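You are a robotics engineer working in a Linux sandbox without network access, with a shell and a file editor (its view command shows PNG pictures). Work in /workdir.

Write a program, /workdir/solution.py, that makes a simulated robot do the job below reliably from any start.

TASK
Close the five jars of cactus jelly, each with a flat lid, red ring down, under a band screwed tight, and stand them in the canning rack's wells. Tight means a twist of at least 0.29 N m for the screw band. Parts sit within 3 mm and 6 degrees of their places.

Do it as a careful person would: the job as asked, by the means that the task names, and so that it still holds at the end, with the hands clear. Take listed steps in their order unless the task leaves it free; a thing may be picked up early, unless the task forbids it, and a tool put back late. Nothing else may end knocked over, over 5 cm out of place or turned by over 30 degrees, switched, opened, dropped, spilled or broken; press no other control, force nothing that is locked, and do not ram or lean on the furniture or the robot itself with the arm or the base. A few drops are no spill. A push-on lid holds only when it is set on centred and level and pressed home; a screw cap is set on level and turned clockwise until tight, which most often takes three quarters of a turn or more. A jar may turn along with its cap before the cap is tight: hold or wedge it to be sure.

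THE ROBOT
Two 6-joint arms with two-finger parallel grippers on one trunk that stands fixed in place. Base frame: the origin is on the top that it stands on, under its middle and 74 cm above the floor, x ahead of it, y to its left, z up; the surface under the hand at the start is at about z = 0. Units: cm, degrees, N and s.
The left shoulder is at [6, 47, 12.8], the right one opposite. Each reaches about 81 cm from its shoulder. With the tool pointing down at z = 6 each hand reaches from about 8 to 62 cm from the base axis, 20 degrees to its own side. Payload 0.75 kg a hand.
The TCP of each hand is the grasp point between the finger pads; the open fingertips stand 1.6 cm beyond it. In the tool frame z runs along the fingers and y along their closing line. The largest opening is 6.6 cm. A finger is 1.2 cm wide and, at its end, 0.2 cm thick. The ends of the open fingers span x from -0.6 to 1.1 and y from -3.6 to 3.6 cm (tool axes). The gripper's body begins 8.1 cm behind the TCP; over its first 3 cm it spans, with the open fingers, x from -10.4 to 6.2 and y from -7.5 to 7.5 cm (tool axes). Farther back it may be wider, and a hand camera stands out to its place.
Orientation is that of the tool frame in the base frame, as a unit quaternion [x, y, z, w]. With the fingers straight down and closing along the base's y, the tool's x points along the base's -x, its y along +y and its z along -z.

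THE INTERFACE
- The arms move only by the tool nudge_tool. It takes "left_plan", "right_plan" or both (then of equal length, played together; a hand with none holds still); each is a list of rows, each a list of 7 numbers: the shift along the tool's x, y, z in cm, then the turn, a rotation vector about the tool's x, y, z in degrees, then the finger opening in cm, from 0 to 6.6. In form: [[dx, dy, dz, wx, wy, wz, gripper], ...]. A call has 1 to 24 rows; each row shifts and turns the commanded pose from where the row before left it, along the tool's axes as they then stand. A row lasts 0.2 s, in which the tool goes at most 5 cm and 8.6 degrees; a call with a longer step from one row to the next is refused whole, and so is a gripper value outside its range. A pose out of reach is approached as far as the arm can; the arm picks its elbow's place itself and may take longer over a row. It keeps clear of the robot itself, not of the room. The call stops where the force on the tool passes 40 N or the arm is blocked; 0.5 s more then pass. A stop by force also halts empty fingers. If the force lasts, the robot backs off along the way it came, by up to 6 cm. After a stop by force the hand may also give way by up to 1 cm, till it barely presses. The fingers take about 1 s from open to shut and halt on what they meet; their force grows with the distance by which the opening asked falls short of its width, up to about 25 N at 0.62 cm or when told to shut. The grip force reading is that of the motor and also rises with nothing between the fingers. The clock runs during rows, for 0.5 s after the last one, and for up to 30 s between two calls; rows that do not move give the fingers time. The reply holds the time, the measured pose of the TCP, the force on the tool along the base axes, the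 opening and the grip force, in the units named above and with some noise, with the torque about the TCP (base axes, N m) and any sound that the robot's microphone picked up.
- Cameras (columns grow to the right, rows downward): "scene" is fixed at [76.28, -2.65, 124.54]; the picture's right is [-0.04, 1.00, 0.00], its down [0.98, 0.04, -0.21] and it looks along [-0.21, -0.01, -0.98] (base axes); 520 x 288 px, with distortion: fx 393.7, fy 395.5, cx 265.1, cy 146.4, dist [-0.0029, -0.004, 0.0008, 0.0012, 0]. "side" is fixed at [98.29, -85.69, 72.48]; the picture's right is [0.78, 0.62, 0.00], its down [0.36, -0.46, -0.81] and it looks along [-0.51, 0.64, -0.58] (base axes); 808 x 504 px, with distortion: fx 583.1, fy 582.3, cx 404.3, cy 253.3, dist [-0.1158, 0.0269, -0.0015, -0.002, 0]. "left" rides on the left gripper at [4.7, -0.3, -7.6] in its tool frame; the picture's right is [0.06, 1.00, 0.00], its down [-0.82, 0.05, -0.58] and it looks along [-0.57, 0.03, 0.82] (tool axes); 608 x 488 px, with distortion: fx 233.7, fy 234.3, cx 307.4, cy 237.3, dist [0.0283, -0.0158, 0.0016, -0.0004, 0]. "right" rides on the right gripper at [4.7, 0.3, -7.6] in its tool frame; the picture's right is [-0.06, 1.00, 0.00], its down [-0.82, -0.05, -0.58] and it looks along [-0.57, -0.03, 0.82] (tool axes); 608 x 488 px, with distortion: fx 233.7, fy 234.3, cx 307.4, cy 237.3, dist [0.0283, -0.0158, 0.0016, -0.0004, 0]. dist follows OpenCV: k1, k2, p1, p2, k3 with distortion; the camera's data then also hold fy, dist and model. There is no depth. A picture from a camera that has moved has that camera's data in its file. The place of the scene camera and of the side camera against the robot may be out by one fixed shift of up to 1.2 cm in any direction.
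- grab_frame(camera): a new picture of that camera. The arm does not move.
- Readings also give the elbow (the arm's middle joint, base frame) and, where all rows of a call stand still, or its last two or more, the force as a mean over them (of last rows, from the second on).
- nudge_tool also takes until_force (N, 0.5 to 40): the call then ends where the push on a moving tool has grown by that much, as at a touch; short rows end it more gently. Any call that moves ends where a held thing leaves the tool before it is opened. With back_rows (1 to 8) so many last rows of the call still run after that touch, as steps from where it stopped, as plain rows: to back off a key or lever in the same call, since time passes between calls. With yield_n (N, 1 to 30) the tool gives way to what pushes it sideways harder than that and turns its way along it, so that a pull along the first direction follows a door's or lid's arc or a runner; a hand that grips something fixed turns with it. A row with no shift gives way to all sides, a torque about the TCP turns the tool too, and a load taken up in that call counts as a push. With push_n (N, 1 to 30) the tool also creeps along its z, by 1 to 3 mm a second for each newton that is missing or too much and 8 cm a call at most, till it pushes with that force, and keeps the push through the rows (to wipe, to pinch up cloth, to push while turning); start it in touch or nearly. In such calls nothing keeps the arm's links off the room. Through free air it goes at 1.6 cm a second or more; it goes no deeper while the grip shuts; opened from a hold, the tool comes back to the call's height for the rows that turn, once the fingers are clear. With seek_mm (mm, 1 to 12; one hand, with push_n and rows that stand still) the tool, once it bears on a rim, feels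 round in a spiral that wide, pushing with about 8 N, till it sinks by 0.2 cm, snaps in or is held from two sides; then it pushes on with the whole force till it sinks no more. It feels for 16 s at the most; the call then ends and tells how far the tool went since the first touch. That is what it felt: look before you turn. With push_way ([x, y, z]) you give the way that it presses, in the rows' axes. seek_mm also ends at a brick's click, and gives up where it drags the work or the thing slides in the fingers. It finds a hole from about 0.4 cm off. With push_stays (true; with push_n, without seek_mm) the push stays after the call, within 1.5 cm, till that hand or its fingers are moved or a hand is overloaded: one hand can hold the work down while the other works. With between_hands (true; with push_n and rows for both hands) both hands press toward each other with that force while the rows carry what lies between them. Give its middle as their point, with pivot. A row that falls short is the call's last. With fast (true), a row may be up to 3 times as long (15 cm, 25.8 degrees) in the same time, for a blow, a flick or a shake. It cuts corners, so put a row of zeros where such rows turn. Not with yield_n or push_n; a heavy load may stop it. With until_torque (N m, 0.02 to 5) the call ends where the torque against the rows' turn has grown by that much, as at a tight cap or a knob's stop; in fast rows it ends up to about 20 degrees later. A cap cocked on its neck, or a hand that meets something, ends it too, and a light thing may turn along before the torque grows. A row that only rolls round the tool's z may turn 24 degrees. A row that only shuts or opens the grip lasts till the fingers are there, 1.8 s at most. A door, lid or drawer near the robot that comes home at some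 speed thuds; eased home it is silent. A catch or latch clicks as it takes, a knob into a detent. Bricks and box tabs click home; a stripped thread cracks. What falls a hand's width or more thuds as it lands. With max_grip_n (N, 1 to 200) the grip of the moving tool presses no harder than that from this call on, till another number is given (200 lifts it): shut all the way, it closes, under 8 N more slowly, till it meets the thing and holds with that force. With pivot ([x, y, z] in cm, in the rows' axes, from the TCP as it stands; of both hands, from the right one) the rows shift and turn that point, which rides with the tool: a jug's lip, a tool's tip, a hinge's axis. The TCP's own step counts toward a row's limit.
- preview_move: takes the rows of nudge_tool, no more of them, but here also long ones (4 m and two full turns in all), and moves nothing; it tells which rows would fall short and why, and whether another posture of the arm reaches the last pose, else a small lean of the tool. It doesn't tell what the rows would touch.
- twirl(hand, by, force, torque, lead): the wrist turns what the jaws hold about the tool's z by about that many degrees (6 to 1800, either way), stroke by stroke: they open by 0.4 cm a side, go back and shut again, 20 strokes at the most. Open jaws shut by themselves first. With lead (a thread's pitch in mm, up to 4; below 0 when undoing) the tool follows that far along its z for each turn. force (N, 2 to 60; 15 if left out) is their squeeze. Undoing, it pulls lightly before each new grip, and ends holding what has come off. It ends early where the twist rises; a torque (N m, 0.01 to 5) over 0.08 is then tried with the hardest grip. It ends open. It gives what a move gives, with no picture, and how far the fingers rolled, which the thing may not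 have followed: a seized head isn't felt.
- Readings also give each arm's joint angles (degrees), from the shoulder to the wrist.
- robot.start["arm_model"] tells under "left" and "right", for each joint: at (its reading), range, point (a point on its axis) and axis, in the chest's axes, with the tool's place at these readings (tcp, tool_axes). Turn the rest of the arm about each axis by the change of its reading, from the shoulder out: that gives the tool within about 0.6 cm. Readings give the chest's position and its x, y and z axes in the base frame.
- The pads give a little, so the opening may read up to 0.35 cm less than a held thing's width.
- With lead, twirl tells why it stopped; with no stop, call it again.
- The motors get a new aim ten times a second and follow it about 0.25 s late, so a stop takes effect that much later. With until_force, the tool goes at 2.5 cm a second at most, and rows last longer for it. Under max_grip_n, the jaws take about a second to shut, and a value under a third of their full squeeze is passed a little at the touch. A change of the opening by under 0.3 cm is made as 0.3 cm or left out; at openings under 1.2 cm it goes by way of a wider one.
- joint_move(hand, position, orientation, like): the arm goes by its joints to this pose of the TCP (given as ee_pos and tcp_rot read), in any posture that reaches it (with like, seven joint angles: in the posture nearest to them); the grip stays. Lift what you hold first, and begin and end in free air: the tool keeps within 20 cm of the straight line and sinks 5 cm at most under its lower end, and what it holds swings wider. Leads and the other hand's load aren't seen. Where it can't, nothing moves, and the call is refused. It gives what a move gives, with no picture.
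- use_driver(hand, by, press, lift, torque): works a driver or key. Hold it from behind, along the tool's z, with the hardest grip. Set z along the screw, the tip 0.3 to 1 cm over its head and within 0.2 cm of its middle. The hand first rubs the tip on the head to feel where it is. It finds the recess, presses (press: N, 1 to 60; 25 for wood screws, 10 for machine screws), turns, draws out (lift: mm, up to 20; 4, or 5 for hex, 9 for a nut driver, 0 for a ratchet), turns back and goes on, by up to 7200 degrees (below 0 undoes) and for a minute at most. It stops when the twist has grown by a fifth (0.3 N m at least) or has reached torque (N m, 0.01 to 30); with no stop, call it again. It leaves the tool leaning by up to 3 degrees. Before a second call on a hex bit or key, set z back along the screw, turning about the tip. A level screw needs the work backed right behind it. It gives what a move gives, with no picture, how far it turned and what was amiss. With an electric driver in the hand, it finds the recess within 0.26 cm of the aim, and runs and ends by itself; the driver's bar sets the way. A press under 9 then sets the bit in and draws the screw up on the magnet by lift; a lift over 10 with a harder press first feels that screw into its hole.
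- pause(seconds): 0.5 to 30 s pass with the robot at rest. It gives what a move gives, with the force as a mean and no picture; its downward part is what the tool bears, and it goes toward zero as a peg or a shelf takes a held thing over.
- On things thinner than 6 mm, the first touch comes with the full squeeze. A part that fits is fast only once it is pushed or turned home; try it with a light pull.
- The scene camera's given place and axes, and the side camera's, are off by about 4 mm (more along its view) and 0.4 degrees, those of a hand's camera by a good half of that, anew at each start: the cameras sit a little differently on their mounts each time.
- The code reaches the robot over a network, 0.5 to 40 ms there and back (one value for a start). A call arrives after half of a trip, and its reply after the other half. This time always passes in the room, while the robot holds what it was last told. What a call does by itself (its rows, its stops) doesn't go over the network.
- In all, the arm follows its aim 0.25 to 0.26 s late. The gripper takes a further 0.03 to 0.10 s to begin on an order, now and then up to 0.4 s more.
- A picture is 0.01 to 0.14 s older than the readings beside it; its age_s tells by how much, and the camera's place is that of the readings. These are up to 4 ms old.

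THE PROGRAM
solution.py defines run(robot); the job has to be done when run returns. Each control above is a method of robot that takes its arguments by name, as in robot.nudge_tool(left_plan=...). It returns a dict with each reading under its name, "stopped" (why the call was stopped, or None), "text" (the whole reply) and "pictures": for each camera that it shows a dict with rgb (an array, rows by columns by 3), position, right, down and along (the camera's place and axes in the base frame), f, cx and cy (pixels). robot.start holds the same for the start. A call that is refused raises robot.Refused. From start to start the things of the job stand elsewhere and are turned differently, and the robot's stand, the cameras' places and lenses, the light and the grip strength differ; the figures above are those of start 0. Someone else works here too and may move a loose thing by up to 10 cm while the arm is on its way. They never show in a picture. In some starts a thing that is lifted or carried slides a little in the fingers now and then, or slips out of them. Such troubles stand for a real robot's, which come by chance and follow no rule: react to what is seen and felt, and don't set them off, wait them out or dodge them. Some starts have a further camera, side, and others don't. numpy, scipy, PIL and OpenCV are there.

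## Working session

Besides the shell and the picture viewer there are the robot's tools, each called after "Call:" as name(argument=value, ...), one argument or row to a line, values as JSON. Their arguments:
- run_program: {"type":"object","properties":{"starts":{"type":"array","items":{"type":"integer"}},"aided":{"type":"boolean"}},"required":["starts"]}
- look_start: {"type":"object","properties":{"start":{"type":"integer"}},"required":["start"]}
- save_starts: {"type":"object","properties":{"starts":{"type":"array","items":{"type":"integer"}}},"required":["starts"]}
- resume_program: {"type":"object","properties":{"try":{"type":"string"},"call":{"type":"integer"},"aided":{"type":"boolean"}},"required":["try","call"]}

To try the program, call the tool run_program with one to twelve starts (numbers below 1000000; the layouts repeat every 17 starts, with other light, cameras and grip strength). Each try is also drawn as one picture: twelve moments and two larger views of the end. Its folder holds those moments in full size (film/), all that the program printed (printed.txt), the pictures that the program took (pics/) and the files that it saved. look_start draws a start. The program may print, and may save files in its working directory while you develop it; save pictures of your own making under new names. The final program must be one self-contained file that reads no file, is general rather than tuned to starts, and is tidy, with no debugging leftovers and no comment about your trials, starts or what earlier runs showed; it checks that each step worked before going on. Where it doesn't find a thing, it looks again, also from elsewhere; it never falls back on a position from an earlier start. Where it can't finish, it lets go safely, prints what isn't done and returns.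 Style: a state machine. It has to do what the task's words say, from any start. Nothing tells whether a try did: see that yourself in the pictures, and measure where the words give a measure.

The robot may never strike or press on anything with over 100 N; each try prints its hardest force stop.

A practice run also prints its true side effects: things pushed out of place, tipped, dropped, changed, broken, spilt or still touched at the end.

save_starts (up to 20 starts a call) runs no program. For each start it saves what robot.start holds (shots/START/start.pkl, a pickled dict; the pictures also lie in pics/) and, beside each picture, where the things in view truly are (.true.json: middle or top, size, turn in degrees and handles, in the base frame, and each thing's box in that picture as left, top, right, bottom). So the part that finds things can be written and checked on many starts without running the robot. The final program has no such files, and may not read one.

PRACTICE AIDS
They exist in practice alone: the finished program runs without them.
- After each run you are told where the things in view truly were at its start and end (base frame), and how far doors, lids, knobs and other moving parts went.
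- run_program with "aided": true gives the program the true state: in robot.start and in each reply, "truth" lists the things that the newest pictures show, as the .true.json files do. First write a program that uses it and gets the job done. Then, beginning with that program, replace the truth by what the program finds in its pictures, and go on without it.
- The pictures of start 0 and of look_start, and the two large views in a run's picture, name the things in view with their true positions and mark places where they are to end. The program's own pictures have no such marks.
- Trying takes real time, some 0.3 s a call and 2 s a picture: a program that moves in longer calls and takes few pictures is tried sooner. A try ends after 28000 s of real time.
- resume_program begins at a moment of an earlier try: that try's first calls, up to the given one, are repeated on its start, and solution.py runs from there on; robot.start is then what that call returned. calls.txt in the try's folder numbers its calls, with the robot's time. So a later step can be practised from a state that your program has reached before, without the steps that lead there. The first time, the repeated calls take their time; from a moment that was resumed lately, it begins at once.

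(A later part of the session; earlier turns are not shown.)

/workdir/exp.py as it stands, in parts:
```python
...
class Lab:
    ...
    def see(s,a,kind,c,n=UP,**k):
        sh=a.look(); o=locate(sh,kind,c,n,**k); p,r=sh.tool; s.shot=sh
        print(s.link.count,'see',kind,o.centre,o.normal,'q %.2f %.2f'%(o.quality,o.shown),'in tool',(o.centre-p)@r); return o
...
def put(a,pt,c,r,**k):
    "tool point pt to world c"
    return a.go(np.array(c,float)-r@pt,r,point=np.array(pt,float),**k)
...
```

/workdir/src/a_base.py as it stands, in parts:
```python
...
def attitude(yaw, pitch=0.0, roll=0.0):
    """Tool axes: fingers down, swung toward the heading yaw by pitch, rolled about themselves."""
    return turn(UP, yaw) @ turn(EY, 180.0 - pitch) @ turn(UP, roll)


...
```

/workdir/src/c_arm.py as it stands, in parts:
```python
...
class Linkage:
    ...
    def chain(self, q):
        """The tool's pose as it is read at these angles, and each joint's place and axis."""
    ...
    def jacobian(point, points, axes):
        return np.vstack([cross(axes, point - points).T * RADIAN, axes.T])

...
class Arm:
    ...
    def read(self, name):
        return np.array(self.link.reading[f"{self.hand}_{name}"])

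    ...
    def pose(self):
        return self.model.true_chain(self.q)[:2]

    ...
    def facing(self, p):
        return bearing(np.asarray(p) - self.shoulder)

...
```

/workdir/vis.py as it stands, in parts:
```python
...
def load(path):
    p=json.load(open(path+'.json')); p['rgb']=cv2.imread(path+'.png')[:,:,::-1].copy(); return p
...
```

```bash
cd /workdir && cat src/b_vision.py src/d_find.py
```

```text
# ---------------------------------------------------------------- pictures

GREY, RED, GOLD = range(3)
ALL, NEAR, FAR = 0, 1, -1

# Circular edges of each part, from the middle of its top:
# radius, height, rounding, the side of the part that shows it, channel, sign of the outward step.
EDGES = {
    "lid": [(3.36, -0.03, 0.0, ALL, GREY, 0), (2.86, 0.0, 0.0, ALL, GREY, 0), (2.57, -0.08, 0.0, ALL, GREY, 0),
            (1.22, -0.08, 0.0, ALL, GREY, 0), (0.97, -0.06, 0.0, ALL, GREY, 0)],
    "band": [(2.81, 0.0, 0.0, ALL, GREY, 0), (2.80, -0.05, 0.0, NEAR, GOLD, 1),
             (3.29, -0.17, 0.30, FAR, GOLD, -1), (3.53, -1.42, 0.10, NEAR, GOLD, -1)],
    "jar": [(2.82, 0.0, 0.0, NEAR, RED, -1), (2.83, -0.70, 0.0, FAR, RED, -1),
            (3.20, -0.54, 0.0, NEAR, GREY, 0), (3.20, 0.0, 0.0, FAR, GREY, 0)],
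}

# A finger in the tool frame, y counted outward from its pad.
TIP_Z, TIP_FRONT, TIP_BACK, TIP_THICK = 1.56, -0.09, 0.88, 0.21
FRONT_EDGE, BACK_EDGE = np.array([-1.09, 0.30, -3.0]), np.array([0.30, 0.64, -1.5])


class Shot:
    """A picture and the pose of its camera."""

    def __init__(self, picture):
        self.image = np.asarray(picture["rgb"], np.float32)
        self.origin = np.array(picture["position"], float)
        u, _, v = np.linalg.svd(np.array([picture["right"], picture["down"], picture["along"]], float))
        self.axes = u @ v
        self.focal = np.array([picture["f"], picture.get("fy", picture["f"])], float)
        self.middle = np.array([picture["cx"], picture["cy"]], float)
        self.dist = np.array(picture.get("dist", [0.0] * 5), float)
        self.clear = np.zeros(self.image.shape[:2], np.uint8)
        self.clear[3:-3, 3:-3] = 1
        self.slope_cache = {}

    def move(self, shift, rotation):
        self.origin = rotation @ self.origin + shift
        self.axes = self.axes @ rotation.T

    def project(self, points):
        q = (np.asarray(points, float) - self.origin) @ self.axes.T
        depth = np.maximum(q[..., 2], 0.05)
        x, y = q[..., 0] / depth, q[..., 1] / depth
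        r = np.minimum(x * x + y * y, 3.0)
        k1, k2, p1, p2, k3 = self.dist
        gain = 1 + r * (k1 + r * (k2 + r * k3))
        bent = [x * gain + 2 * p1 * x * y + p2 * (r + 2 * x * x), y * gain + p1 * (r + 2 * y * y) + 2 * p2 * x * y]
        return np.stack(bent, -1) * self.focal + self.middle

    def ray(self, pixels):
        lens = np.array([[self.focal[0], 0, self.middle[0]], [0, self.focal[1], self.middle[1]], [0, 0, 1]])
        q = cv2.undistortPoints(np.asarray(pixels, float).reshape(-1, 1, 2), lens, self.dist).reshape(-1, 2)
        return unit(np.c_[q, np.ones(len(q))] @ self.axes)

    def depth(self, point):
        return float((point - self.origin) @ self.axes[2])

    @staticmethod
    def pick(layer, pixels, mode=cv2.INTER_LINEAR):
        grid = np.asarray(pixels, np.float32)
        grid = grid if grid.ndim == 3 else grid.reshape(-1, 1, 2)
        return cv2.remap(layer, grid, None, mode).reshape(np.shape(pixels)[:-1] + layer.shape[2:])

    def shows(self, pixels):
        return self.pick(self.clear, pixels, cv2.INTER_NEAREST) > 0

    def colours(self, points):
        pixels = self.project(points)
        return self.pick(self.image, pixels)[self.shows(pixels)]

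    def slopes(self, channel, blur):
        """The channel's gradient, along columns and along rows."""
        if (channel, blur) not in self.slope_cache:
            image = cv2.GaussianBlur(self.image, (0, 0), blur)
            r, g, b = np.moveaxis(image, 2, 0)
            if channel == GREY:
                layer = np.dstack([90 * np.log((r + g + b) / 3 + 50), 260 * (r - b) / (r + b + 60)])
            elif channel == RED:
                layer = 150 * (r - g) / (r + g + 30)
            else:
                layer = 200 * ((r + g) / 2 - b) / ((r + g) / 2 + b + 40)
            gain = max(1.0, blur) / 8
            self.slope_cache[channel, blur] = [cv2.Sobel(layer, -1, i, 1 - i) * gain for i in (1, 0)]
        return self.slope_cache[channel, blur]

    def edge_strength(self, pixels, outward, channel, sign, blur):
        """How sharply the channel steps across an edge at these pixels (points by samples)."""
        gx, gy = (self.pick(layer, pixels) for layer in self.slopes(channel, blur))
        nx, ny = outward[:, None, 0].astype(np.float32), outward[:, None, 1].astype(np.float32)
        if channel == GREY:
            nx, ny = nx[..., None], ny[..., None]
        across, along = gx * nx + gy * ny, gx * ny - gy * nx
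        if channel == GREY:
            return np.linalg.norm(across, axis=-1) - 0.7 * np.linalg.norm(along, axis=-1)
        return sign * across - 0.7 * np.abs(along)

    def hide(self, points, margin=0):
        """Marks the outline of these points as not to be read."""
        hull = cv2.convexHull(np.clip(self.project(points), -4000, 4000).astype(np.int32))
        cv2.fillConvexPoly(self.clear, hull, 0)
        if margin:
            cv2.polylines(self.clear, [hull], True, 0, 2 * margin)

    def hide_fingers(self, position, axes, opening):
        front, back = np.array([TIP_FRONT, 0, TIP_Z]), np.array([TIP_BACK, 0, TIP_Z])
        outer = back + [0, TIP_THICK, 0]
        blade = [front, back, outer, front + 2.4 * FRONT_EDGE, outer + 3.2 * BACK_EDGE, [-2.0, 3.0, -5.6]]
        root = list(itertools.product((-2.0, 2.35), (0.75, 4.4), (-3.3, -6.5)))
        for part, side in itertools.product((blade, root), (1, -1)):
            self.hide(position + ((np.array(part) + [0, opening / 2, 0]) * [1, side, 1]) @ axes.T, 4)
        palm = np.array(list(itertools.product((-8.0, -1.5), (-6.0, 6.0), (-6.3, -7.5))))
        self.hide(position + palm @ axes.T)


def best_along(strength, steps):
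    """For each row of samples, where its peak lies, and how high it is."""
    rows = np.arange(len(strength))
    i = np.clip(strength.argmax(1), 1, len(steps) - 2)
    before, peak, after = strength[rows, i - 1], strength[rows, i], strength[rows, i + 1]
    bend = np.minimum(before - 2 * peak + after, -1e-6)
    where = steps[i] + np.clip(0.5 * (before - after) / bend, -1, 1) * (steps[1] - steps[0])
    return where, np.where((peak >= before) & (peak >= after), peak, 0.0)


def finger_edges(opening):
    """Points on the fingers' outline as the hand camera sees it, and the way it runs there."""
    front, back = np.array([TIP_FRONT, opening / 2, TIP_Z]), np.array([TIP_BACK, opening / 2, TIP_Z])
    long, short = np.linspace(0.12, 1, 10)[:, None], np.linspace(0.2, 0.8, 6)[:, None]
    points = np.vstack([back + [0, TIP_THICK, 0] + long * BACK_EDGE, back + short * (front - back),
                        front + long * FRONT_EDGE])
    ways = np.vstack([0 * long + BACK_EDGE, 0 * short + back - front, 0 * long - FRONT_EDGE])
    return np.vstack([points, points * [1, -1, 1]]), np.vstack([ways, ways * [-1, 1, -1]])


def camera_error(shot, opening, guess):
    """How far a hand camera truly sits from its given place, told by the fingers. The shot is in tool axes."""
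    points, ways = finger_edges(opening)
    light = cv2.GaussianBlur(np.log(shot.image.mean(2) + 30), (0, 0), 0.7)
    shift = np.array(guess, float)
    for span in (14, 9, 5, 3, 2):
        pixels = shot.project(points - shift)
        along = unit(shot.project(points - shift + 0.01 * ways) - pixels)
        outward = np.c_[along[:, 1], -along[:, 0]]
        steps = np.arange(-span, span + 0.1, 0.5)
        line = pixels[:, None] + steps[:, None] * outward[:, None]
        rise = shot.pick(light, line + 0.5 * outward[:, None]) - shot.pick(light, line - 0.5 * outward[:, None])
        where, height = best_along(np.sign(rise.sum()) * rise, steps)
        found, good = pixels + where[:, None] * outward, height > 0.05

        def misfit(x):
            return np.r_[np.sum((shot.project(points - x) - found) * outward, 1)[good], x]

        shift = least_squares(misfit, shift, loss="cauchy", f_scale=span / 4).x
    return shift, float(np.sum(np.abs(misfit(shift)[:-3]) < 0.8) / len(points))


class Sighting:
    """A round part as fitted in one picture: the middle of its top, its axis, and how well it fits."""

    def __init__(self, centre, normal, quality=0.0, shown=0.0):
        self.centre, self.normal, self.quality, self.shown = centre, normal, quality, shown


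def edge_points(shot, edge, centre, normal, count):
    radius, height, rounding, side = edge[:4]
    out = spokes(normal, count)
    along = cross(normal, out)
    points = centre + height * normal + radius * out
    sight = unit(shot.origin - points)
    if rounding:
        points = points + rounding * unit(cross(along, sight)) * np.sign(sight @ normal)[:, None]
    facing = np.sum(out * sight, 1)
    return points, along, np.ones(count, bool) if side == ALL else side * facing > 0


def edge_pixels(shot, edge, centre, normal, count):
    points, along, facing = edge_points(shot, edge, centre, normal, count)
    pixels = shot.project(points)
    way = unit(shot.project(points + 0.01 * along) - pixels)
    outward = np.c_[way[:, 1], -way[:, 0]]
    return points, pixels, outward * np.sign(np.sum(outward * (pixels - pixels.mean(0)))), facing


def slide_search(shot, edges, centre, normal, reach, deep):
    """Slides the part's edges over the picture, by up to reach cm across and deep cm in depth."""
    depth = shot.depth(centre)
    span = max(2.0, reach * shot.focal[0] / depth)
    step = max(1.0, span / 14)
    blur = 0.8 if step < 1.3 else 1.4 if step < 2.4 else 2.2
    grid = np.arange(-span, span + 0.01, step)
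    shifts = np.array([s for s in itertools.product(grid, grid) if np.hypot(*s) <= span + 0.01], np.float32)
    growth = max(edge[0] for edge in edges) * shot.focal[0] / depth * deep / depth
    pivot, best = shot.project(centre), (-1.0, None, None)
    drawn = [edge_pixels(shot, edge, centre, normal, int(14 * edge[0]) + 4) for edge in edges]
    for scale in 1 + np.linspace(-1, 1, 2 * int(np.ceil(growth / step)) + 1) * deep / depth:
        total, count, whole = 0.0, 0.0, 0
        for edge, (_, pixels, outward, facing) in zip(edges, drawn):
            if facing.any():
                at = (pivot + (pixels[facing] - pivot) * scale).astype(np.float32)[:, None] + shifts
                strength = np.maximum(shot.edge_strength(at, outward[facing], *edge[4:], blur), 0)
                shown = shot.shows(at)
                total = total + np.sum(shown * strength / (strength + 4), 0)
                count, whole = count + shown.sum(0), whole + facing.sum()
        score = total / (count + 0.25 * whole + 1e-6)
        if score.max() > best[0]:
            best = (score.max(), shifts[score.argmax()], scale)
    ray = shot.ray(pivot + best[1])[0]
    return shot.origin + ray * depth / best[2] / (ray @ shot.axes[2])


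def find_edges(shot, edges, centre, normal, span):
    """Points of the part's edges in view: place, outward way in the picture, the real edge's offset, its strength."""
    steps, found, whole = np.arange(-span - 0.5, span + 0.6, 0.5), [], 0
    for edge in edges:
        points, pixels, outward, facing = edge_pixels(shot, edge, centre, normal, int(26 * edge[0]) + 4)
        strength = shot.edge_strength(pixels[:, None] + steps[:, None] * outward[:, None], outward, *edge[4:], 0.8)
        found.append(np.column_stack([points, outward, *best_along(strength, steps)])[facing & shot.shows(pixels)])
        whole += facing.sum()
    shot.edge_ids = np.concatenate([[i] * len(f) for i, f in enumerate(found)])  # DEV
    found = np.vstack(found)
    return found[:, :3], found[:, 3:5], found[:, 5], found[:, 6], len(found) / whole


def locate(shot, kind, centre, normal=UP, reach=1.0, deep=0.5, lean=3.0):
    """Fits a part near a guess; reach, deep (cm) and lean (degrees) tell how far off the guess may be."""
    edges, centre, normal = EDGES[kind], np.array(centre, float), unit(np.array(normal, float))
    if shot.depth(centre) < 4:
        return Sighting(centre, normal)
    guess, sight, tips, slack = centre, unit(centre - shot.origin), spokes(normal, 4)[:2], max(deep, 0.05)
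    while reach > 0.12:
        centre = slide_search(shot, edges, centre, normal, reach, deep)
        reach, deep = reach / 4, deep / 2
    prior = np.vstack([np.r_[0.4 * sight / slack, 0, 0], np.eye(5)[3:] * 1.5 / lean, np.eye(5)[:3] * 0.3])
    for span in (2.5, 2.5, 2.0, 1.5, 1.5):
        points, outward, offset, strength, shown = find_edges(shot, edges, centre, normal, span)
        if np.sum(strength > 1.2) < 15:
            return Sighting(centre, normal, 0.0, shown)
        pixels = shot.project(points)
        moves = np.sum((shot.project(points + 0.01 * np.eye(3)[:, None]) - pixels) * outward, 2).T / 0.01
        rows = np.c_[moves, -((points - centre) @ tips.T) * (moves @ normal)[:, None] * RADIAN]
        drift = np.r_[prior[:3] @ np.r_[guess - centre, -(tips @ normal) / RADIAN], 0, 0, 0]
        sure, x = np.where(strength > 1.2, np.abs(strength) / (np.abs(strength) + 3), 0), np.zeros(5)
        for scale in np.array([4, 2, 1, 1, 1]) * span / 4:
            weighted = rows.T * sure / (1 + ((rows @ x - offset) / scale) ** 2)
            x = np.linalg.solve(weighted @ rows + prior.T @ prior, weighted @ offset + prior.T @ drift)
        centre, normal = centre + x[:3], unit(normal + RADIAN * x[3:] @ tips)
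    return Sighting(centre, normal, np.mean((sure > 0) & (np.abs(rows @ x - offset) < 0.7)), shown)


def draw(shot, kind, seen, canvas, zoom=1, corner=(0, 0), colour=(0, 255, 0)):  # DEV
    for edge in EDGES[kind]:  # DEV
        _, pixels, _, facing = edge_pixels(shot, edge, seen.centre, seen.normal, 40)  # DEV
        for p in ((pixels - corner + 0.5) * zoom - 0.5)[facing & shot.shows(pixels)]:  # DEV
            cv2.circle(canvas, (int(p[0] * 16), int(p[1] * 16)), 12, colour, -1, 8, 4)  # DEV


def ground_plan(shot, height, reach, scale=5):
    """The picture laid out on a level plane round the camera's foot: the plane's points and their pixels."""
    steps = np.arange(-reach, reach, 1 / scale)
    x, y = np.meshgrid(steps + shot.origin[0], steps + shot.origin[1], indexing="ij")
    points = np.dstack([x, y, np.full_like(x, height)])
    pixels = shot.project(points)
    pixels[unit(points - shot.origin) @ shot.axes[2] < 0.52] = -10
    return points, pixels


def round_things(shot, height, reach, most=14):
    """Where rings about as wide as a jar's mouth show, if they lie at this height."""
    points, pixels = ground_plan(shot, height, reach)
    shown = cv2.erode(shot.shows(pixels).astype(np.float32), np.ones((3, 3)))
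    r, g, b = np.moveaxis(cv2.GaussianBlur(shot.pick(shot.image, pixels), (0, 0), 0.7), 2, 0)
    tensor = 0
    for layer in (90 * np.log((r + g + b) / 3 + 50), 260 * (r - b) / (r + b + 60), 150 * (r - g) / (r + g + 30)):
        tensor = tensor + (cv2.Sobel(layer, -1, 1, 0) + 1j * cv2.Sobel(layer, -1, 0, 1)) ** 2 / 64
    tensor = shown * tensor / (np.abs(tensor) + 9)
    steps = np.arange(-22, 23) / 5
    offset = steps + 1j * steps[:, None]
    ring = np.exp(-((np.abs(offset) - 3.1) / 0.6) ** 2).astype(np.float32)
    radial = (ring * np.exp(2j * np.angle(offset))).astype(np.complex64)
    score = sum(cv2.filter2D(np.ascontiguousarray(part(tensor), np.float32), -1, part(radial).copy()) for part in (np.real, np.imag))
    score = score / (0.7 * cv2.filter2D(shown, -1, ring) + 0.3 * ring.sum())
    peaks = (score == cv2.dilate(score, np.ones((21, 21)))) & (score > 0.2)
    order = np.argsort(-score[peaks])[:most]
    return points[peaks][order], score[peaks][order]


def colour_shares(shot, centre, normal, radii):
    """The shares of red, gold and grey on circles round a point."""
    colours = shot.colours(centre + np.multiply.outer(radii, spokes(normal, 36)).reshape(-1, 3))
    if len(colours) < 10:
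        return 0.0, 0.0, 0.0
    r, g, b = colours.T + 4
    red = (g < 0.55 * r) & (b > 0.75 * g)
    gold = (b < 0.56 * g) & (g > 0.6 * r)
    grey = np.minimum(b, g) > 0.72 * r
    return red.mean(), gold.mean(), grey.mean()


# ---------------------------------------------------------------- finding the parts

USUAL_TOP = {"lid": 2.58, "band": 2.65, "jar": 10.6}


def kind_by_colour(shot, centre, normal=UP):
    red, _, grey = colour_shares(shot, centre, normal, [0.6, 1.4, 2.1])
    _, gold_rim, grey_rim = colour_shares(shot, centre, normal, [3.0, 3.2, 3.4])
    if gold_rim > 0.35:
        return "band"
    if red > 0.15:
        return "jar"
    return "lid" if min(grey, grey_rim) > 0.5 else None


def parts_in(shot, kinds, rough=False):
    """The parts of these kinds that a picture shows: (kind, sighting). Rough, while the camera's tilt is unknown."""
    found = []
    for centre, score in zip(*round_things(shot, USUAL_TOP[kinds[0]], 36)):
        kind, distance = kind_by_colour(shot, centre), size(centre - shot.origin)
        if score > 0.45 and kind in kinds:
            deep = 0.1 * distance if rough else 1.2
            seen = locate(shot, kind, centre, UP, 1.0, deep, 8.0)
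            if seen.quality > 0.35 and seen.shown > 0.4:
                found.append((kind, seen))
    return found


def on_plane(shot, point, height):
    """Where the line of sight through a point meets a level plane."""
    way = point - shot.origin
    return shot.origin + way * (height - shot.origin[2]) / way[2]


def adjust(arm, shots, kinds, label):
    """Calibrates an arm by pictures of the parts as they lie; gives each part's kind and place."""
    earlier, places = list(arm.model.sightings), {}
    for rough in (True, False):
        arm.model.sightings = list(earlier)
        for shot in shots:
            arm.place(shot)
            for kind, seen in parts_in(shot, kinds, rough):
                at = on_plane(shot, seen.centre, USUAL_TOP[kind])
                near = [key for key in places if key[:2] == (label, kind) and apart(places[key], at) < 4.5]
                key = near[0] if near else (label, kind, shot.q.tobytes(), at.tobytes())
                if seen.shown > 0.6 and size(at - shot.origin) < (33 if rough else 38):
                    arm.note(shot, key, USUAL_TOP[kind], seen)
            if rough and arm.model.sightings:
                places = arm.model.calibrate()
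    return arm.model.calibrate() if arm.model.sightings else {}
```

```bash
cd /workdir && cat exp.py lib.py off.py mont.py
```

```text
from lib import *
import pickle,time
np.set_printoptions(precision=2,suppress=True,linewidth=170)
NAME={'flat lid':'lid','screw band':'band','jelly jar':'jar'}
def truth0(s):
    import glob,json
    T={}
    for f in glob.glob(f'/workdir/shots/{s%17}/pics/*.true.json'):
        for t in json.load(open(f))['things']: T[(t['name'],tuple(t['centre']))]=t
    return list(T.values())
class Lab:
    def __init__(s,robot,T=None,saved=False):
        s.link=Link(robot); st=robot.start
        if 'arm_model' not in st or saved:
            st0,cal=pickle.load(open('/workdir/w/lab.pkl','rb'))
            if saved!='errors': st=st0
            else: cal={h:(v[0],[],[],6.6) for h,v in cal.items()}
            s.link.call('pause',seconds=.5)
        else: cal=None
        s.st=st
        s.L=Arm(s.link,'left',st); s.R=Arm(s.link,'right',st); s.T=T or s.link.truth
        if cal:
            for a in (s.L,s.R):
                a.model.error,a.model.sightings,a.camera_errors,a.opening=cal[a.hand]; a.restart()
                if a.width<6.55 and a.read('finger_force')>3: a.opening=max(0,a.width-.62)
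                elif a.width<6.55: a.opening=a.width
    def save(s):
        pickle.dump((s.st,{a.hand:(a.model.error,a.model.sightings,a.camera_errors,6.6) for a in (s.L,s.R)}),open('/workdir/w/lab.pkl','wb'))
    def survey(s,a,poses,kinds):
        shots=[]
        for x,y,z,dist,pitch,roll,yaw in poses:
            c=np.array([x,y,z],float); r=attitude(a.facing(c)+yaw,pitch,roll); p=c-r@[4.7-.14*dist,0,.99*dist-7.6]
            if a.line(p,r) is None: print('no reach',c,p); continue
            a.go(p,r,step=4.5,spin_step=8); shots.append(a.look(True))
        pickle.dump([(x.q,x.image.astype(np.uint8),x.clear,x.origin,x.axes,x.tool,x.focal,x.middle,x.dist) for x in shots],open('shots_%s.pkl'%a.hand,'wb'))
        P=adjust(a,shots,kinds,0); print(a.hand,len(a.model.sightings),a.model.error,a.model.fitness); return P
    def left_survey(s): return s.survey(s.L,[(40,25,2,28,0,0,0),(42,40,2,26,0,60,0),(48,35,2,24,0,130,0),(48,30,2,24,10,60,0),(56,32,2,26,25,0,0),(48,30,2,24,15,-60,0),(45,35,2,24,0,-130,0),(42,30,2,22,20,-60,40),(45,28,2,22,25,0,-30)],('lid','band'))
    def right_survey(s): return s.survey(s.R,[(42,-36,10,26,5,0,0),(45,-42,10,24,5,-60,0),(48,-40,10,22,5,-130,0),(50,-36,10,24,15,-60,0),(56,-38,10,26,35,0,0),(50,-36,10,24,15,60,0),(46,-40,10,22,5,130,0),(48,-38,10,22,25,50,-30),(48,-38,10,22,30,0,30)],('jar',))
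    def show(s,a,tag=''):
        p,r=a.pose; l=s.link.reading
        print(s.link.count,tag,a.hand[0],'p',p,'z',r[:,2],'F',a.read('contact_force'),'T',a.read('ft_torque'),'w',a.width,a.read('finger_force'),[(k,v) for k,v in l.items() if 'sound' in k or 'hear' in k] or '')
    def near(s,kind,p,fresh=False):
        if fresh: s.link.call('grab_frame',camera='side' if 'side' in s.st['pictures'] else 'scene')
        return min([t for t in s.link.truth if NAME.get(t['name'],t['name'])==kind],key=lambda t:size(np.array(t['centre'][:len(p)])-p))
    def tell(s,kind,p,fresh=False):
        t=s.near(kind,p,fresh); print('     T',kind,t['centre'],'yaw',t['yaw'],'tilt',t['tilt'],{k:v for k,v in t.items() if k not in('name','centre','yaw','tilt','size','foot_top_z','box')} or ''); return t
    def see(s,a,kind,c,n=UP,**k):
        sh=a.look(); o=locate(sh,kind,c,n,**k); p,r=sh.tool; s.shot=sh
        print(s.link.count,'see',kind,o.centre,o.normal,'q %.2f %.2f'%(o.quality,o.shown),'in tool',(o.centre-p)@r); return o
CORNER=np.array([TIP_FRONT,0,TIP_Z])
def put(a,pt,c,r,**k):
    "tool point pt to world c"
    return a.go(np.array(c,float)-r@pt,r,point=np.array(pt,float),**k)
def view(a,c,r,dist):
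    return put(a,[4.7-.14*dist,0,.99*dist-7.6],c,r,step=4.5)
def side(b,name='side'): b.link.call('grab_frame',camera=name)
def ring(c,n,r,h=0): return c+h*n+r*spokes(n,24)
def in_tool(sh,o): p,r=sh.tool; return (o.centre-p)@r,o.normal@r
def pinch_band(b,a,c,pitch=15,side_=1,depth=.55):
    yaw=a.facing(c); r=attitude(yaw,pitch)
    put(a,CORNER,at_height(c,7),r); o=b.see(a,'band',c,reach=2.5); c=o.centre
    tip=np.array([.4,0,TIP_Z]); g=c-side_*3.25*r[:,1]-(depth-.5*np.sin(pitch*RADIAN))*UP
    a.opening=2.6; put(a,tip,g+1.5*UP,r,exact=.1); put(a,tip,g,r,step=.7,exact=.08); o=b.see(a,'band',c,reach=.6)
    a.fingers(0); b.show(a,'pinched'); a.shift(3*UP,step=1); o=b.see(a,'band',c+3*UP,reach=1,lean=10); return in_tool(b.shot,o)
def level(r,n): return swing(r@n,UP)@r
def carry_jar(b,a,c,to,pitch=40,h=6):
    yaw=a.facing(c); r=attitude(yaw,pitch); f=heading(yaw)
    view(a,c,attitude(yaw,25),17); c=b.see(a,'jar',c,reach=2).centre
    g=c-(9.6-h)*UP-.82*f
    put(a,CORNER,g-3*f+5*UP,r); put(a,CORNER,g-1.2*f,r,exact=.08); put(a,CORNER,g+.15*f,r,step=.4)
    a.fingers(5.7); b.show(a,'jar closed'); put(a,CORNER,g+12*UP,r,step=2)
    yaw=a.facing(to); f=heading(yaw); g2=to-(9.6-h)*UP-.82*f
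    mid=np.array([44,-10,g[2]+12]); put(a,CORNER,mid,attitude(a.facing(mid),pitch+10)@turn(EY,10)); r=attitude(yaw,pitch)
    put(a,CORNER,g2+5*UP,r); put(a,CORNER,g2+.8*UP,r,exact=.1); put(a,CORNER,g2-.1*UP,r,step=.3); b.show(a,'jar down'); a.fingers(6.6); a.shift(-2*f,step=1); b.tell('jar',to[:2],True); a.shift(-2*f+10*UP)
def take_lid(b,a,c,pitch=20,off=.85):
    yaw=a.facing(c); r=attitude(yaw,pitch); f=heading(yaw)
    put(a,CORNER,at_height(c,6)-off*f,r); c=b.see(a,'lid',c,reach=2.5).centre
    g=c-off*f-.55*UP
    put(a,CORNER,g-.8*f+.2*UP,r,step=1.5); put(a,CORNER,g,r,exact=.06); b.see(a,'lid',c,reach=.6)
    a.fingers(5.9); b.show(a,'lid closed'); a.shift(3*UP,step=1); o=b.see(a,'lid',c+3*UP,reach=1,lean=10); return in_tool(b.shot,o)
PAD=np.array([.4,0,TIP_Z])
def hide_held(sh,held,r,h):
    p,R=sh.tool; c=p+R@held[0]; n=R@held[1]
    sh.hide(np.vstack([ring(c,n,r),ring(c,n,r,-h)]),3)
def neck_grip(b,a,c,pitch=35,h=8.1):
    yaw=a.facing(c); r=attitude(yaw,pitch); f=heading(yaw)
    view(a,c,attitude(yaw,25),17); c=b.see(a,'jar',c,reach=2).centre
    g=c-(9.6-h)*UP
    put(a,PAD,g-3*f+3*UP,r); put(a,PAD,g-2*f,r,exact=.06); b.show(a,'before'); put(a,PAD,g,r,step=.5); b.show(a,'in')
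    a.fingers(5.6); b.show(a,'neck closed'); p,R=a.pose
    return (c-p)@R,UP@R
def on_top(b,a,held,c,r,above,**k):
    r=level(r,held[1]); put(a,held[0],c+above*UP,r,**k); return r
def take_lid(b,a,c,pitch=20,off=.7):
    yaw=a.facing(c); r=attitude(yaw,pitch); f=heading(yaw)
    put(a,CORNER,at_height(c,6)-1.5*f,r); c=b.see(a,'lid',c,reach=2.5).centre
    g=c-off*f-.5*UP
    put(a,CORNER,g-1.1*f,r,step=1.5,exact=.07); put(a,CORNER,g,r,step=.4,learn=False); b.see(a,'lid',c,reach=.6)
    a.fingers(5.9); b.show(a,'lid closed'); a.shift(3*UP,step=1); o=b.see(a,'lid',c+3*UP,reach=1,lean=10); return in_tool(b.shot,o)
def take_lid(b,a,c,pitch=20,off=.5):
    yaw=a.facing(c); r=attitude(yaw,pitch); f=heading(yaw)
    put(a,CORNER,at_height(c,6)-1.5*f,r); c=b.see(a,'lid',c,reach=2.5).centre
    g=c-off*f-.6*UP
    put(a,CORNER,g-1.2*f,r,step=1.5,exact=.07); put(a,CORNER,g,r,step=.4,exact=.1); b.see(a,'lid',c,reach=.6)
    a.fingers(5.7); b.show(a,'lid closed'); a.shift(3*UP,step=1); o=b.see(a,'lid',c+3*UP,reach=1,lean=10); assert a.width>6; return in_tool(b.shot,o)
import glob
for _f in sorted(glob.glob('/workdir/src/*.py')): exec(compile(open(_f).read(),_f,'exec'))
from exp import *
import glob
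def load_shots(run,hand):
    out=[]
    for q,im,clear,o,ax,tool,f,m,d in pickle.load(open(glob.glob(f'/workdir/runs/{run}*')[0]+f'/shots_{hand}.pkl','rb')):
        s=Shot.__new__(Shot); s.q,s.image,s.clear,s.origin,s.axes,s.tool,s.focal,s.middle,s.dist=q,im.astype(np.float32),clear,o,ax,tool,f,m,d; s.slope_cache={}; out.append(s)
    return out
class FakeLink:
    def __init__(s,st): s.reading=st
def fake_arm(start,hand):
    st=pickle.load(open(f'/workdir/shots/{start%17}/start.pkl','rb')); return Arm(FakeLink(st),hand,st)
def sheet(ims,cols,name='w/a.png'):
    H=max(i.shape[0] for i in ims);W=max(i.shape[1] for i in ims); out=np.zeros((H*((len(ims)+cols-1)//cols),W*cols,3),np.uint8)
    for k,i in enumerate(ims): out[k//cols*H:k//cols*H+i.shape[0],k%cols*W:k%cols*W+i.shape[1]]=i
    cv2.imwrite('/workdir/'+name,out[:,:,::-1])
import sys,glob,cv2,numpy as np
# mont.py run cols scale [crop=x0,y0,x1,y1] names...
run=sorted(glob.glob('/workdir/runs/%s*'%sys.argv[1]))[-1]; cols=int(sys.argv[2]); sc=float(sys.argv[3]); names=sys.argv[4:]
crop=None
if names and names[0].startswith('crop='): crop=list(map(int,names[0][5:].split(','))); names=names[1:]
fs=[]
for n in names or ['']:
    fs+=[f for f in sorted(glob.glob(run+'/pics/*%s*.png'%n)) if n or '/000_' not in f]
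ims=[]
for f in fs:
    im=cv2.imread(f)
    if crop: im=im[crop[1]:crop[3],crop[0]:crop[2]]
    im=cv2.resize(im,None,fx=sc,fy=sc,interpolation=cv2.INTER_CUBIC if sc>1 else cv2.INTER_AREA)
    cv2.putText(im,f.split('/')[-1][:-4],(3,14),0,0.5,(0,255,0),1); ims.append(im)
H=max(i.shape[0] for i in ims);W=max(i.shape[1] for i in ims)
out=np.zeros((H*((len(ims)+cols-1)//cols),W*cols,3),np.uint8)
for k,i in enumerate(ims): out[k//cols*H:k//cols*H+i.shape[0],k%cols*W:k%cols*W+i.shape[1]]=i
cv2.imwrite('/workdir/w/a.png',out); print(len(ims),out.shape)
```

View /workdir/start0/pics/000_side.png

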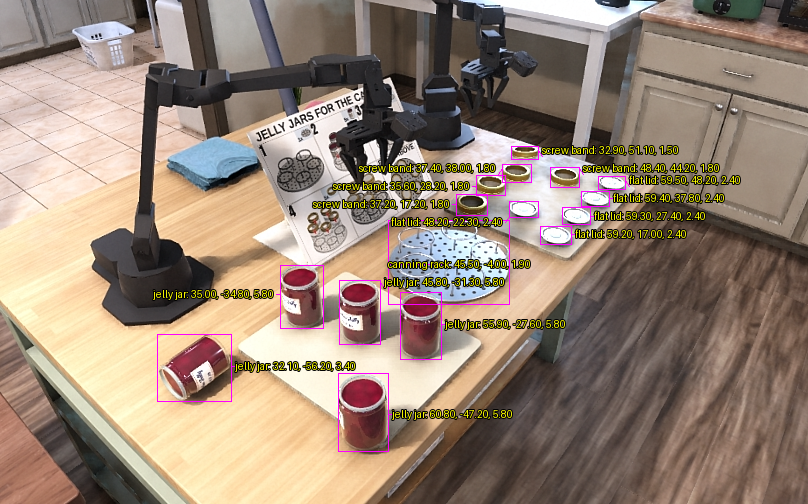

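View /workdir/start0/pics/000_scene.png

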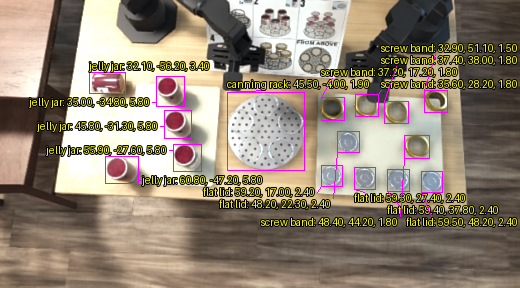

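```bash
cd /workdir && cat solution.py; cat shots/0/pics/000_scene.true.json | head -c 3500; ls runs; ls runs/031_start0 runs/031_start0/pics; python -c "
import pickle
st=pickle.load(open('shots/0/start.pkl','rb'))
print(st['arm_model']['left']); print(st.keys())"
```

```text
import sys; sys.path.insert(0,'/workdir')
from exp import *
def run(robot):
    b=Lab(robot,saved=True); a=b.L; a.opening=6.2
    c=np.array([36.9,17.2,11.4]); yaw=a.facing(c); TIP=np.array([0,0,TIP_Z])
    for roll in (80,0,-80,-160): put(a,TIP,c+4*UP,attitude(yaw,0,roll))
    r=a.aim[1]; c=b.see(a,'band',c,reach=1).centre
    put(a,TIP,c+.8*UP,r,exact=.05); print('CALL',b.link.count)
    def say(tag):
        p,R=a.pose; t=b.near('band',c,True); j=b.near('jar',c[:2]); l=b.near('lid',c)
        print(tag,'tip',p+R@TIP-c,'z',R[:2,2],'q7 %.0f'%a.q[5],'F',a.read('contact_force'),'T',a.read('ft_torque'),'band',t['centre'][2],t['yaw'],t['tilt'],'jar',j['centre'][:2],j['yaw'],j['tilt'],[(k,v) for k,v in b.link.reading.items() if 'sound' in k or 'hear' in k] or '')
    for d in np.arange(-.8,-3.5,-.6):
        put(a,TIP,c+d*UP,r,step=.3,learn=False); say('%.1f'%d)
        if a.read('contact_force')[2]>26: break
    for k in range(15):
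        a.play([[0,0,0,0,0,10,6.2]]*2); say(k)
    a.restart(); a.go(a.pose[0]+4*UP); say('up')
{"time_s": 0.0, "things": [{"name": "canning rack", "centre": [45.5, -4.0, 1.9], "size": [24.8, 24.8, 3.8], "yaw": 92.0, "tilt": 0, "foot_top_z": [0.0, 3.8], "box": [227, 92, 304, 170]}, {"name": "jelly jar", "centre": [60.8, -47.2, 5.8], "size": [6.8, 6.8, 9.6], "yaw": -63.0, "tilt": 0, "foot_top_z": [1.0, 10.6], "box": [105, 156, 138, 183]}, {"name": "flat lid", "centre": [59.2, 17.0, 2.4], "size": [6.7, 6.7, 0.4], "yaw": 89.0, "tilt": 0, "foot_top_z": [2.2, 2.6], "box": [321, 165, 342, 186]}, {"name": "jelly jar", "centre": [55.9, -27.6, 5.8], "size": [6.8, 6.8, 9.6], "yaw": 163.0, "tilt": 0, "foot_top_z": [1.0, 10.6], "box": [173, 144, 201, 171]}, {"name": "flat lid", "centre": [59.3, 27.4, 2.4], "size": [6.7, 6.7, 0.4], "yaw": 89.0, "tilt": 0, "foot_top_z": [2.2, 2.6], "box": [354, 167, 375, 189]}, {"name": "jelly jar", "centre": [45.8, -31.3, 5.8], "size": [6.8, 6.8, 9.6], "yaw": 0.0, "tilt": 0, "foot_top_z": [1.0, 10.6], "box": [164, 110, 191, 138]}, {"name": "flat lid", "centre": [59.4, 37.8, 2.4], "size": [6.7, 6.7, 0.4], "yaw": 89.0, "tilt": 0, "foot_top_z": [2.2, 2.6], "box": [387, 169, 409, 191]}, {"name": "jelly jar", "centre": [32.1, -56.2, 3.4], "size": [6.8, 6.8, 9.6], "yaw": 2.0, "tilt": 90, "foot_top_z": [-0.5, 7.3], "box": [89, 72, 125, 93]}, {"name": "flat lid", "centre": [59.5, 48.2, 2.4], "size": [6.7, 6.7, 0.4], "yaw": 89.0, "tilt": 0, "foot_top_z": [2.2, 2.6], "box": [421, 171, 442, 192]}, {"name": "jelly jar", "centre": [35.0, -34.8, 5.8], "size": [6.8, 6.8, 9.6], "yaw": -8.0, "tilt": 0, "foot_top_z": [1.0, 10.6], "box": [156, 76, 184, 106]}, {"name": "flat lid", "centre": [48.2, 22.3, 2.4], "size": [6.7, 6.7, 0.4], "yaw": 89.0, "tilt": 0, "foot_top_z":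 [2.2, 2.6], "box": [337, 131, 359, 152]}, {"name": "screw band", "centre": [37.2, 17.2, 1.8], "size": [7.4, 7.4, 1.6], "yaw": 89.0, "tilt": 0, "foot_top_z": [1.0, 2.7], "box": [321, 97, 344, 120]}, {"name": "screw band", "centre": [35.6, 28.2, 1.8], "size": [7.4, 7.4, 1.6], "yaw": -80.0, "tilt": 0, "foot_top_z": [1.0, 2.7], "box": [355, 94, 378, 116]}, {"name": "screw band", "centre": [37.4, 38.0, 1.8], "size": [7.4, 7.4, 1.6], "yaw": 89.0, "tilt": 0, "foot_top_z": [1.0, 2.7], "box": [384, 101, 408, 123]}, {"name": "screw band", "centre": [32.9, 51.1, 1.5], "size": [7.4, 7.4, 1.6], "yaw": 91.0, "tilt": 12, "foot_top_z": [-0.3, 3.4], "box": [424, 90, 447, 112]}, {"name": "screw band", "centre": [48.4, 44.2, 1.8], "size": [7.4, 7.4, 1.6], "yaw": 45.0, "tilt": 0, "foot_top_z": [1.0, 2.7], "box": [404, 135, 429, 158]}]}002_start0
003_start0
004_start0
005_start1
005_start2
006_start1
006_start12
006_start8
007_start0
008_start2
009_start0
009_start1
010_start0
010_start1
010_start8
011_start0
012_start0
013_start0
014_start0
015_start17
015_start34
015_start51
015_start68
015_start85
016_start0
017_start0
018_start0
019_start0
020_start0
021_start0
022_start0
023_start0
024_start0
025_start0
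025_start102
025_start17
025_start34
026_start0
026_start102
027_start0
028_start0
029_start0
030_start0
031_start0
runs/031_start0:
calls.txt
film
film.png
pics
printed.txt
solution.py

runs/031_start0/pics:
221_side.json
221_side.png
229_left.json
229_left.png
237_side.json
237_side.png
239_side.json
239_side.png
242_side.json
242_side.png
244_side.json
244_side.png
246_side.json
246_side.png
248_side.json
248_side.png
250_side.json
250_side.png
252_side.json
252_side.png
254_side.json
254_side.png
256_side.json
256_side.png
258_side.json
258_side.png
261_side.json
261_side.png
263_side.json
263_side.png
265_side.json
265_side.png
267_side.json
267_side.png
269_side.json
269_side.png
271_side.json
271_side.png
273_side.json
273_side.png
275_side.json
275_side.png
277_side.json
277_side.png
{'at': [39.65, 3.75, 0.0, 83.2, 0.01, 94.25, 39.33], 'range': [[-175.0, 175.0], [-104.0, 70.0], [0.0, 0.0], [2.0, 178.0], [-175.0, 175.0], [-105.0, 126.0], [-175.0, 175.0]], 'point': [[6.0, 47.0, -4.8], [6.0, 47.0, 0.0], [6.0, 47.0, 0.0], [12.09, 41.95, 29.55], [27.46, 29.21, 30.61], [35.15, 22.84, 31.15], [34.98, 22.98, 20.67]], 'axis': [[0.0, 0.0, -1.0], [0.6381, 0.7699, 0.0], [0.0, 0.0, 0.0], [0.6381, 0.7699, 0.0], [-0.7688, 0.6372, -0.0532], [0.6381, 0.7699, -0.0002], [0.0162, -0.0132, 0.9998]], 'slides': [False, False, False, False, False, False, False], 'tcp': [34.84, 23.1, 11.18], 'tool_axes': [[-0.9999, 0.0047, 0.0155], [0.0049, 0.9999, 0.0131], [-0.0154, 0.0132, -0.9998]]}
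dict_keys(['stopped', 'text', 't', 'left_ee_pos', 'left_tcp_rot', 'left_contact_force', 'left_ft_torque', 'left_gripper_width', 'left_finger_force', 'left_joint angles', 'left_elbow', 'right_ee_pos', 'right_tcp_rot', 'right_contact_force', 'right_ft_torque', 'right_gripper_width', 'right_finger_force', 'right_joint angles', 'right_elbow', 'chest position', 'chest axes', 'pictures', 'arm_model'])
```

```bash
cd /workdir && python - <<'E'
import json,glob
for s in range(17):
    T={}
    for f in glob.glob(f'shots/{s}/pics/*.true.json'):
        for t in json.load(open(f))['things']: T[(t['name'],tuple(t['centre']))]=t
    print(s,[t['tilt'] for t in T.values() if t['name']=='flat lid'],[t['tilt'] for t in T.values() if t['name']=='screw band'],[(t['centre'][:2],t['yaw']) for t in T.values() if t['name']=='jelly jar' and t['tilt']>20],[(t['centre'][:2],t['yaw']) for t in T.values() if 'rack' in t['name']],set(t['name'] for t in T.values())-{'flat lid','screw band','jelly jar','canning rack'})
E
cat > solution.py <<'E'
import sys; sys.path.insert(0,'/workdir')
from exp import *
LOG=[]
def run(robot):
    b=Lab(robot,saved=True); a=b.L; a.opening=6.2
    c=np.array([36.9,17.2,11.6]); yaw=a.facing(c); TIP=np.array([0,0,TIP_Z])
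    orig=a.send
    def send(cmds,**o):
        ok=orig(cmds,**o)
        p,r,pts,ax=a.model.chain(a.q); J=a.model.jacobian(p,pts,ax)
        F,T=a.read('contact_force'),a.read('ft_torque')
        tau=J[:3].T@F/RADIAN/100+J[3:].T@T
        LOG.append((cmds[-1]-a.q,tau,a.q)); print('dq',cmds[-1]-a.q,'tau',tau,'F',F,T)
        return ok
    a.send=send
    a.go(a.pose[0]+4*UP)
    for roll in (0,-80,-160): put(a,TIP,c+4*UP,attitude(yaw,0,roll))
    r=a.aim[1]; c=b.see(a,'band',c,reach=1).centre
    put(a,TIP,c+.8*UP,r,exact=.05); print('CALL',b.link.count)
    for d in np.arange(-.4,-2.5,-.5):
        put(a,TIP,c+d*UP,r,step=.3,learn=False)
    put(a,TIP,c+2*UP,r,learn=False)
    pickle.dump(LOG,open('log.pkl','wb'))
    D=np.array([l[0] for l in LOG]);Tq=np.array([l[1] for l in LOG])
    for j in range(6):
        k=np.polyfit(D[:,j],Tq[:,j],1); print(j,k,np.std(np.polyval(k,D[:,j])-Tq[:,j]))
E
```

```text
0 [0, 0, 0, 0, 0] [0, 0, 0, 12, 0] [([32.1, -56.2], 2.0)] [([45.5, -4.0], 92.0)] set()
1 [0, 0, 0, 0, 0] [0, 0, 0, 14, 0] [] [([51.0, -10.0], 90.0)] set()
2 [0, 0, 0, 0, 0] [0, 0, 0, 0, 0] [] [([55.5, -9.0], 93.0)] set()
3 [0, 0, 0, 0, 0] [0, 0, 0, 0, 0] [] [([52.1, -4.1], 3.0)] set()
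4 [0, 0, 0, 0, 0] [0, 0, 0, 0, 13] [([64.4, -62.7], 6.0)] [([48.2, -8.7], 89.0)] set()
5 [0, 0, 0, 0, 0] [0, 14, 0, 12, 0] [] [([48.9, -11.1], 87.0)] set()
6 [0, 0, 0, 0, 0] [0, 0, 0, 16, 0] [] [([50.8, -7.8], 179.0)] set()
7 [0, 0, 0, 0, 0] [0, 0, 0, 16, 0] [([28.3, -37.9], 91.0)] [([49.3, -11.5], 84.0)] set()
8 [0, 0, 0, 0, 0] [0, 0, 0, 0, 0] [] [([54.5, -9.8], 87.0)] set()
9 [0, 0, 0, 0, 0] [0, 16, 0, 11, 0] [] [([44.7, -3.4], 91.0)] set()
10 [0, 0, 0, 0, 0] [0, 0, 0, 14, 0] [] [([54.2, -10.1], -92.0)] set()
11 [0, 0, 0, 0, 0] [0, 0, 0, 11, 0] [([27.3, -53.0], 97.0)] [([53.7, -10.9], 87.0)] set()
12 [0, 0, 0, 0, 0] [0, 0, 0, 0, 0] [] [([50.8, -9.2], 88.0)] set()
13 [0, 0, 0, 0, 0] [0, 0, 14, 0, 0] [] [([57.1, -9.4], 179.0)] set()
14 [0, 0, 0, 0, 0] [0, 0, 0, 13, 0] [] [([52.3, -9.3], 90.0)] set()
15 [0, 0, 0, 0, 0] [0, 0, 0, 9, 0] [([44.9, -58.4], -177.0), ([33.1, -58.5], 1.0)] [([47.9, -4.5], 91.0)] set()
16 [0, 0, 0, 0, 0] [0, 0, 0, 0, 14] [] [([48.7, -11.3], 92.0)] set()
```

Call:
resume_program(
  try="029_start0",
  call=140,
  aided=true,
)

```text
start 0: the program ran to its end; ended at 147 s after 15 calls; force stops 0; side effects: none; picture: runs/032_start0/film.png
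truly, at the start (base frame, cm): canning rack middle [45.5, -4.0, 1.9], turned 92.0 degrees; jelly jar middle [60.8, -47.2, 5.8], turned -63.0 degrees; flat lid middle [59.2, 17.0, 2.4], turned 89.0 degrees; jelly jar middle [55.9, -27.6, 5.8], turned 163.0 degrees; flat lid middle [59.3, 27.4, 2.4], turned 89.0 degrees; jelly jar middle [45.8, -31.3, 5.8], turned 0.0 degrees; flat lid middle [59.4, 37.8, 2.4], turned 89.0 degrees; jelly jar middle [32.1, -56.2, 3.4], turned 2.0 degrees; flat lid middle [59.5, 48.2, 2.4], turned 89.0 degrees; jelly jar middle [35.0, -34.8, 5.8], turned -8.0 degrees; flat lid middle [48.2, 22.3, 2.4], turned 89.0 degrees; screw band middle [37.2, 17.2, 1.8], turned 89.0 degrees; screw band middle [35.6, 28.2, 1.8], turned -80.0 degrees; screw band middle [37.4, 38.0, 1.8], turned 89.0 degrees; screw band middle [32.9, 51.1, 1.5], turned 91.0 degrees; screw band middle [48.4, 44.2, 1.8], turned 45.0 degrees
truly, at the end (base frame, cm): canning rack middle [45.5, -4.0, 1.9], turned 92.0 degrees; jelly jar middle [60.8, -47.2, 5.8], turned -63.0 degrees; flat lid middle [59.2, 17.0, 2.4], turned 89.0 degrees; jelly jar middle [55.9, -27.6, 5.8], turned 163.0 degrees; flat lid middle [36.8, 17.1, 10.6], turned 65.0 degrees; jelly jar middle [45.8, -31.3, 5.8], turned 0.0 degrees; flat lid middle [59.4, 37.8, 2.4], turned 89.0 degrees; jelly jar middle [32.1, -56.2, 3.4], turned 2.0 degrees; flat lid middle [59.5, 48.2, 2.4], turned 89.0 degrees; jelly jar middle [36.8, 17.0, 5.8], turned 48.0 degrees; flat lid middle [48.3, 22.3, 2.4], turned 89.0 degrees; screw band middle [48.1, 32.8, 1.8], turned 115.0 degrees; screw band middle [35.6, 28.2, 1.8], turned -80.0 degrees; screw band middle [36.8, 17.0, 10.8], turned 61.0 degrees;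 screw band middle [32.9, 51.1, 1.5], turned 91.0 degrees; screw band middle [48.4, 44.2, 1.8], turned 45.0 degrees
dq [ 0.01 -0.08 -0.87 -0.09  0.69  0.46] tau [ 0.34  1.69  0.92  0.11 -0.15  0.01] F [ 0.5 -1.8 -3.7] [ 0.   -0.06  0.02]
dq [-0.1   0.8  -0.33 -0.34  0.69 -0.26] tau [-0.09  1.02  2.7   0.08  1.52  0.13] F [-5.5  5.2 -3.1] [-0.04  0.04  0.13]
dq [ 0.03 -0.41  0.63 -0.32  0.36  0.96] tau [ 0.13  0.05 -2.65  0.06 -1.97 -0.06] F [ 7.3 -7.2  1.1] [ 0.03  0.08 -0.06]
dq [ 0.52 -0.43  0.52 -0.35  0.4   1.09] tau [-0.31  0.07 -2.18 -0.27 -1.7  -0.1 ] F [ 6.7 -5.1  0.6] [ 0.03 -0.07 -0.1 ]
6 see band [36.93 17.06 11.57] [-0.03  0.04  1.  ] q 0.58 1.00 in tool [0.32 0.13 5.59]
dq [ 0.46  0.78  0.73 -0.22  0.33  0.6 ] tau [-0.13 -0.91 -0.84 -0.05 -0.08 -0.08] F [ 1.  -0.3  2.4] [ 0.03  0.12 -0.08]
dq [ 0.12  0.1   0.19 -0.13  0.37 -0.08] tau [0.14 0.61 1.06 0.05 0.4  0.12] F [-2.2  1.3 -1.7] [ 0.   -0.13  0.12]
dq [ 0.23  0.17  0.2  -0.27  0.16  0.36] tau [-0.32 -0.01  0.44 -0.13  0.39 -0.05] F [-0.5  1.7  0.2] [ 0.02  0.1  -0.05]
CALL 9
dq [ 0.04  1.03  1.67 -0.38 -0.52  0.2 ] tau [ 0.13 -5.7  -4.38  0.38 -0.15  0.08] F [ 1.2 -1.8 14. ] [0.02 0.41 0.07]
dq [ 0.43  1.73  1.67 -0.55 -0.38  0.8 ] tau [-0.15 -7.16 -4.71  0.31  0.37 -0.14] F [ 0.2  0.8 17.5] [-0.08  0.61 -0.16]
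dq [ 0.08  2.24  1.93 -0.68 -0.72  0.8 ] tau [ 0.71 -8.74 -4.59  0.63  1.18 -0.23] F [-4.3  2.7 21. ] [-0.11  0.57 -0.25]
dq [ 0.23  2.72  2.16 -0.69 -0.9   0.8 ] tau [ -0.04 -11.69  -6.32   0.45   1.43  -0.09] F [-4.1  4.5 28.1] [-0.06  0.71 -0.12]
dq [-0.03  3.24  2.39 -0.93 -1.02  0.75] tau [  0.5  -14.31  -8.68   0.77   1.11  -0.2 ] F [-3.3  2.4 34.6] [-0.01  0.96 -0.25]
dq [ 0.24  0.32 -1.09 -0.29  1.37  0.61] tau [-0.42  0.58  1.57 -0.19  0.83 -0.04] F [-2.4  3.8 -1.6] [-0.05 -0.01 -0.04]
0 [-1.    0.21] 0.25541563980536264
1 [-4.3   0.61] 1.6845959331843001
2 [-2.83  0.01] 1.1961960316656979
3 [-1.06 -0.26] 0.17876479987024263
4 [-0.43  0.27] 1.0001973932149608
5 [-0.23  0.08] 0.06010878698246505
```

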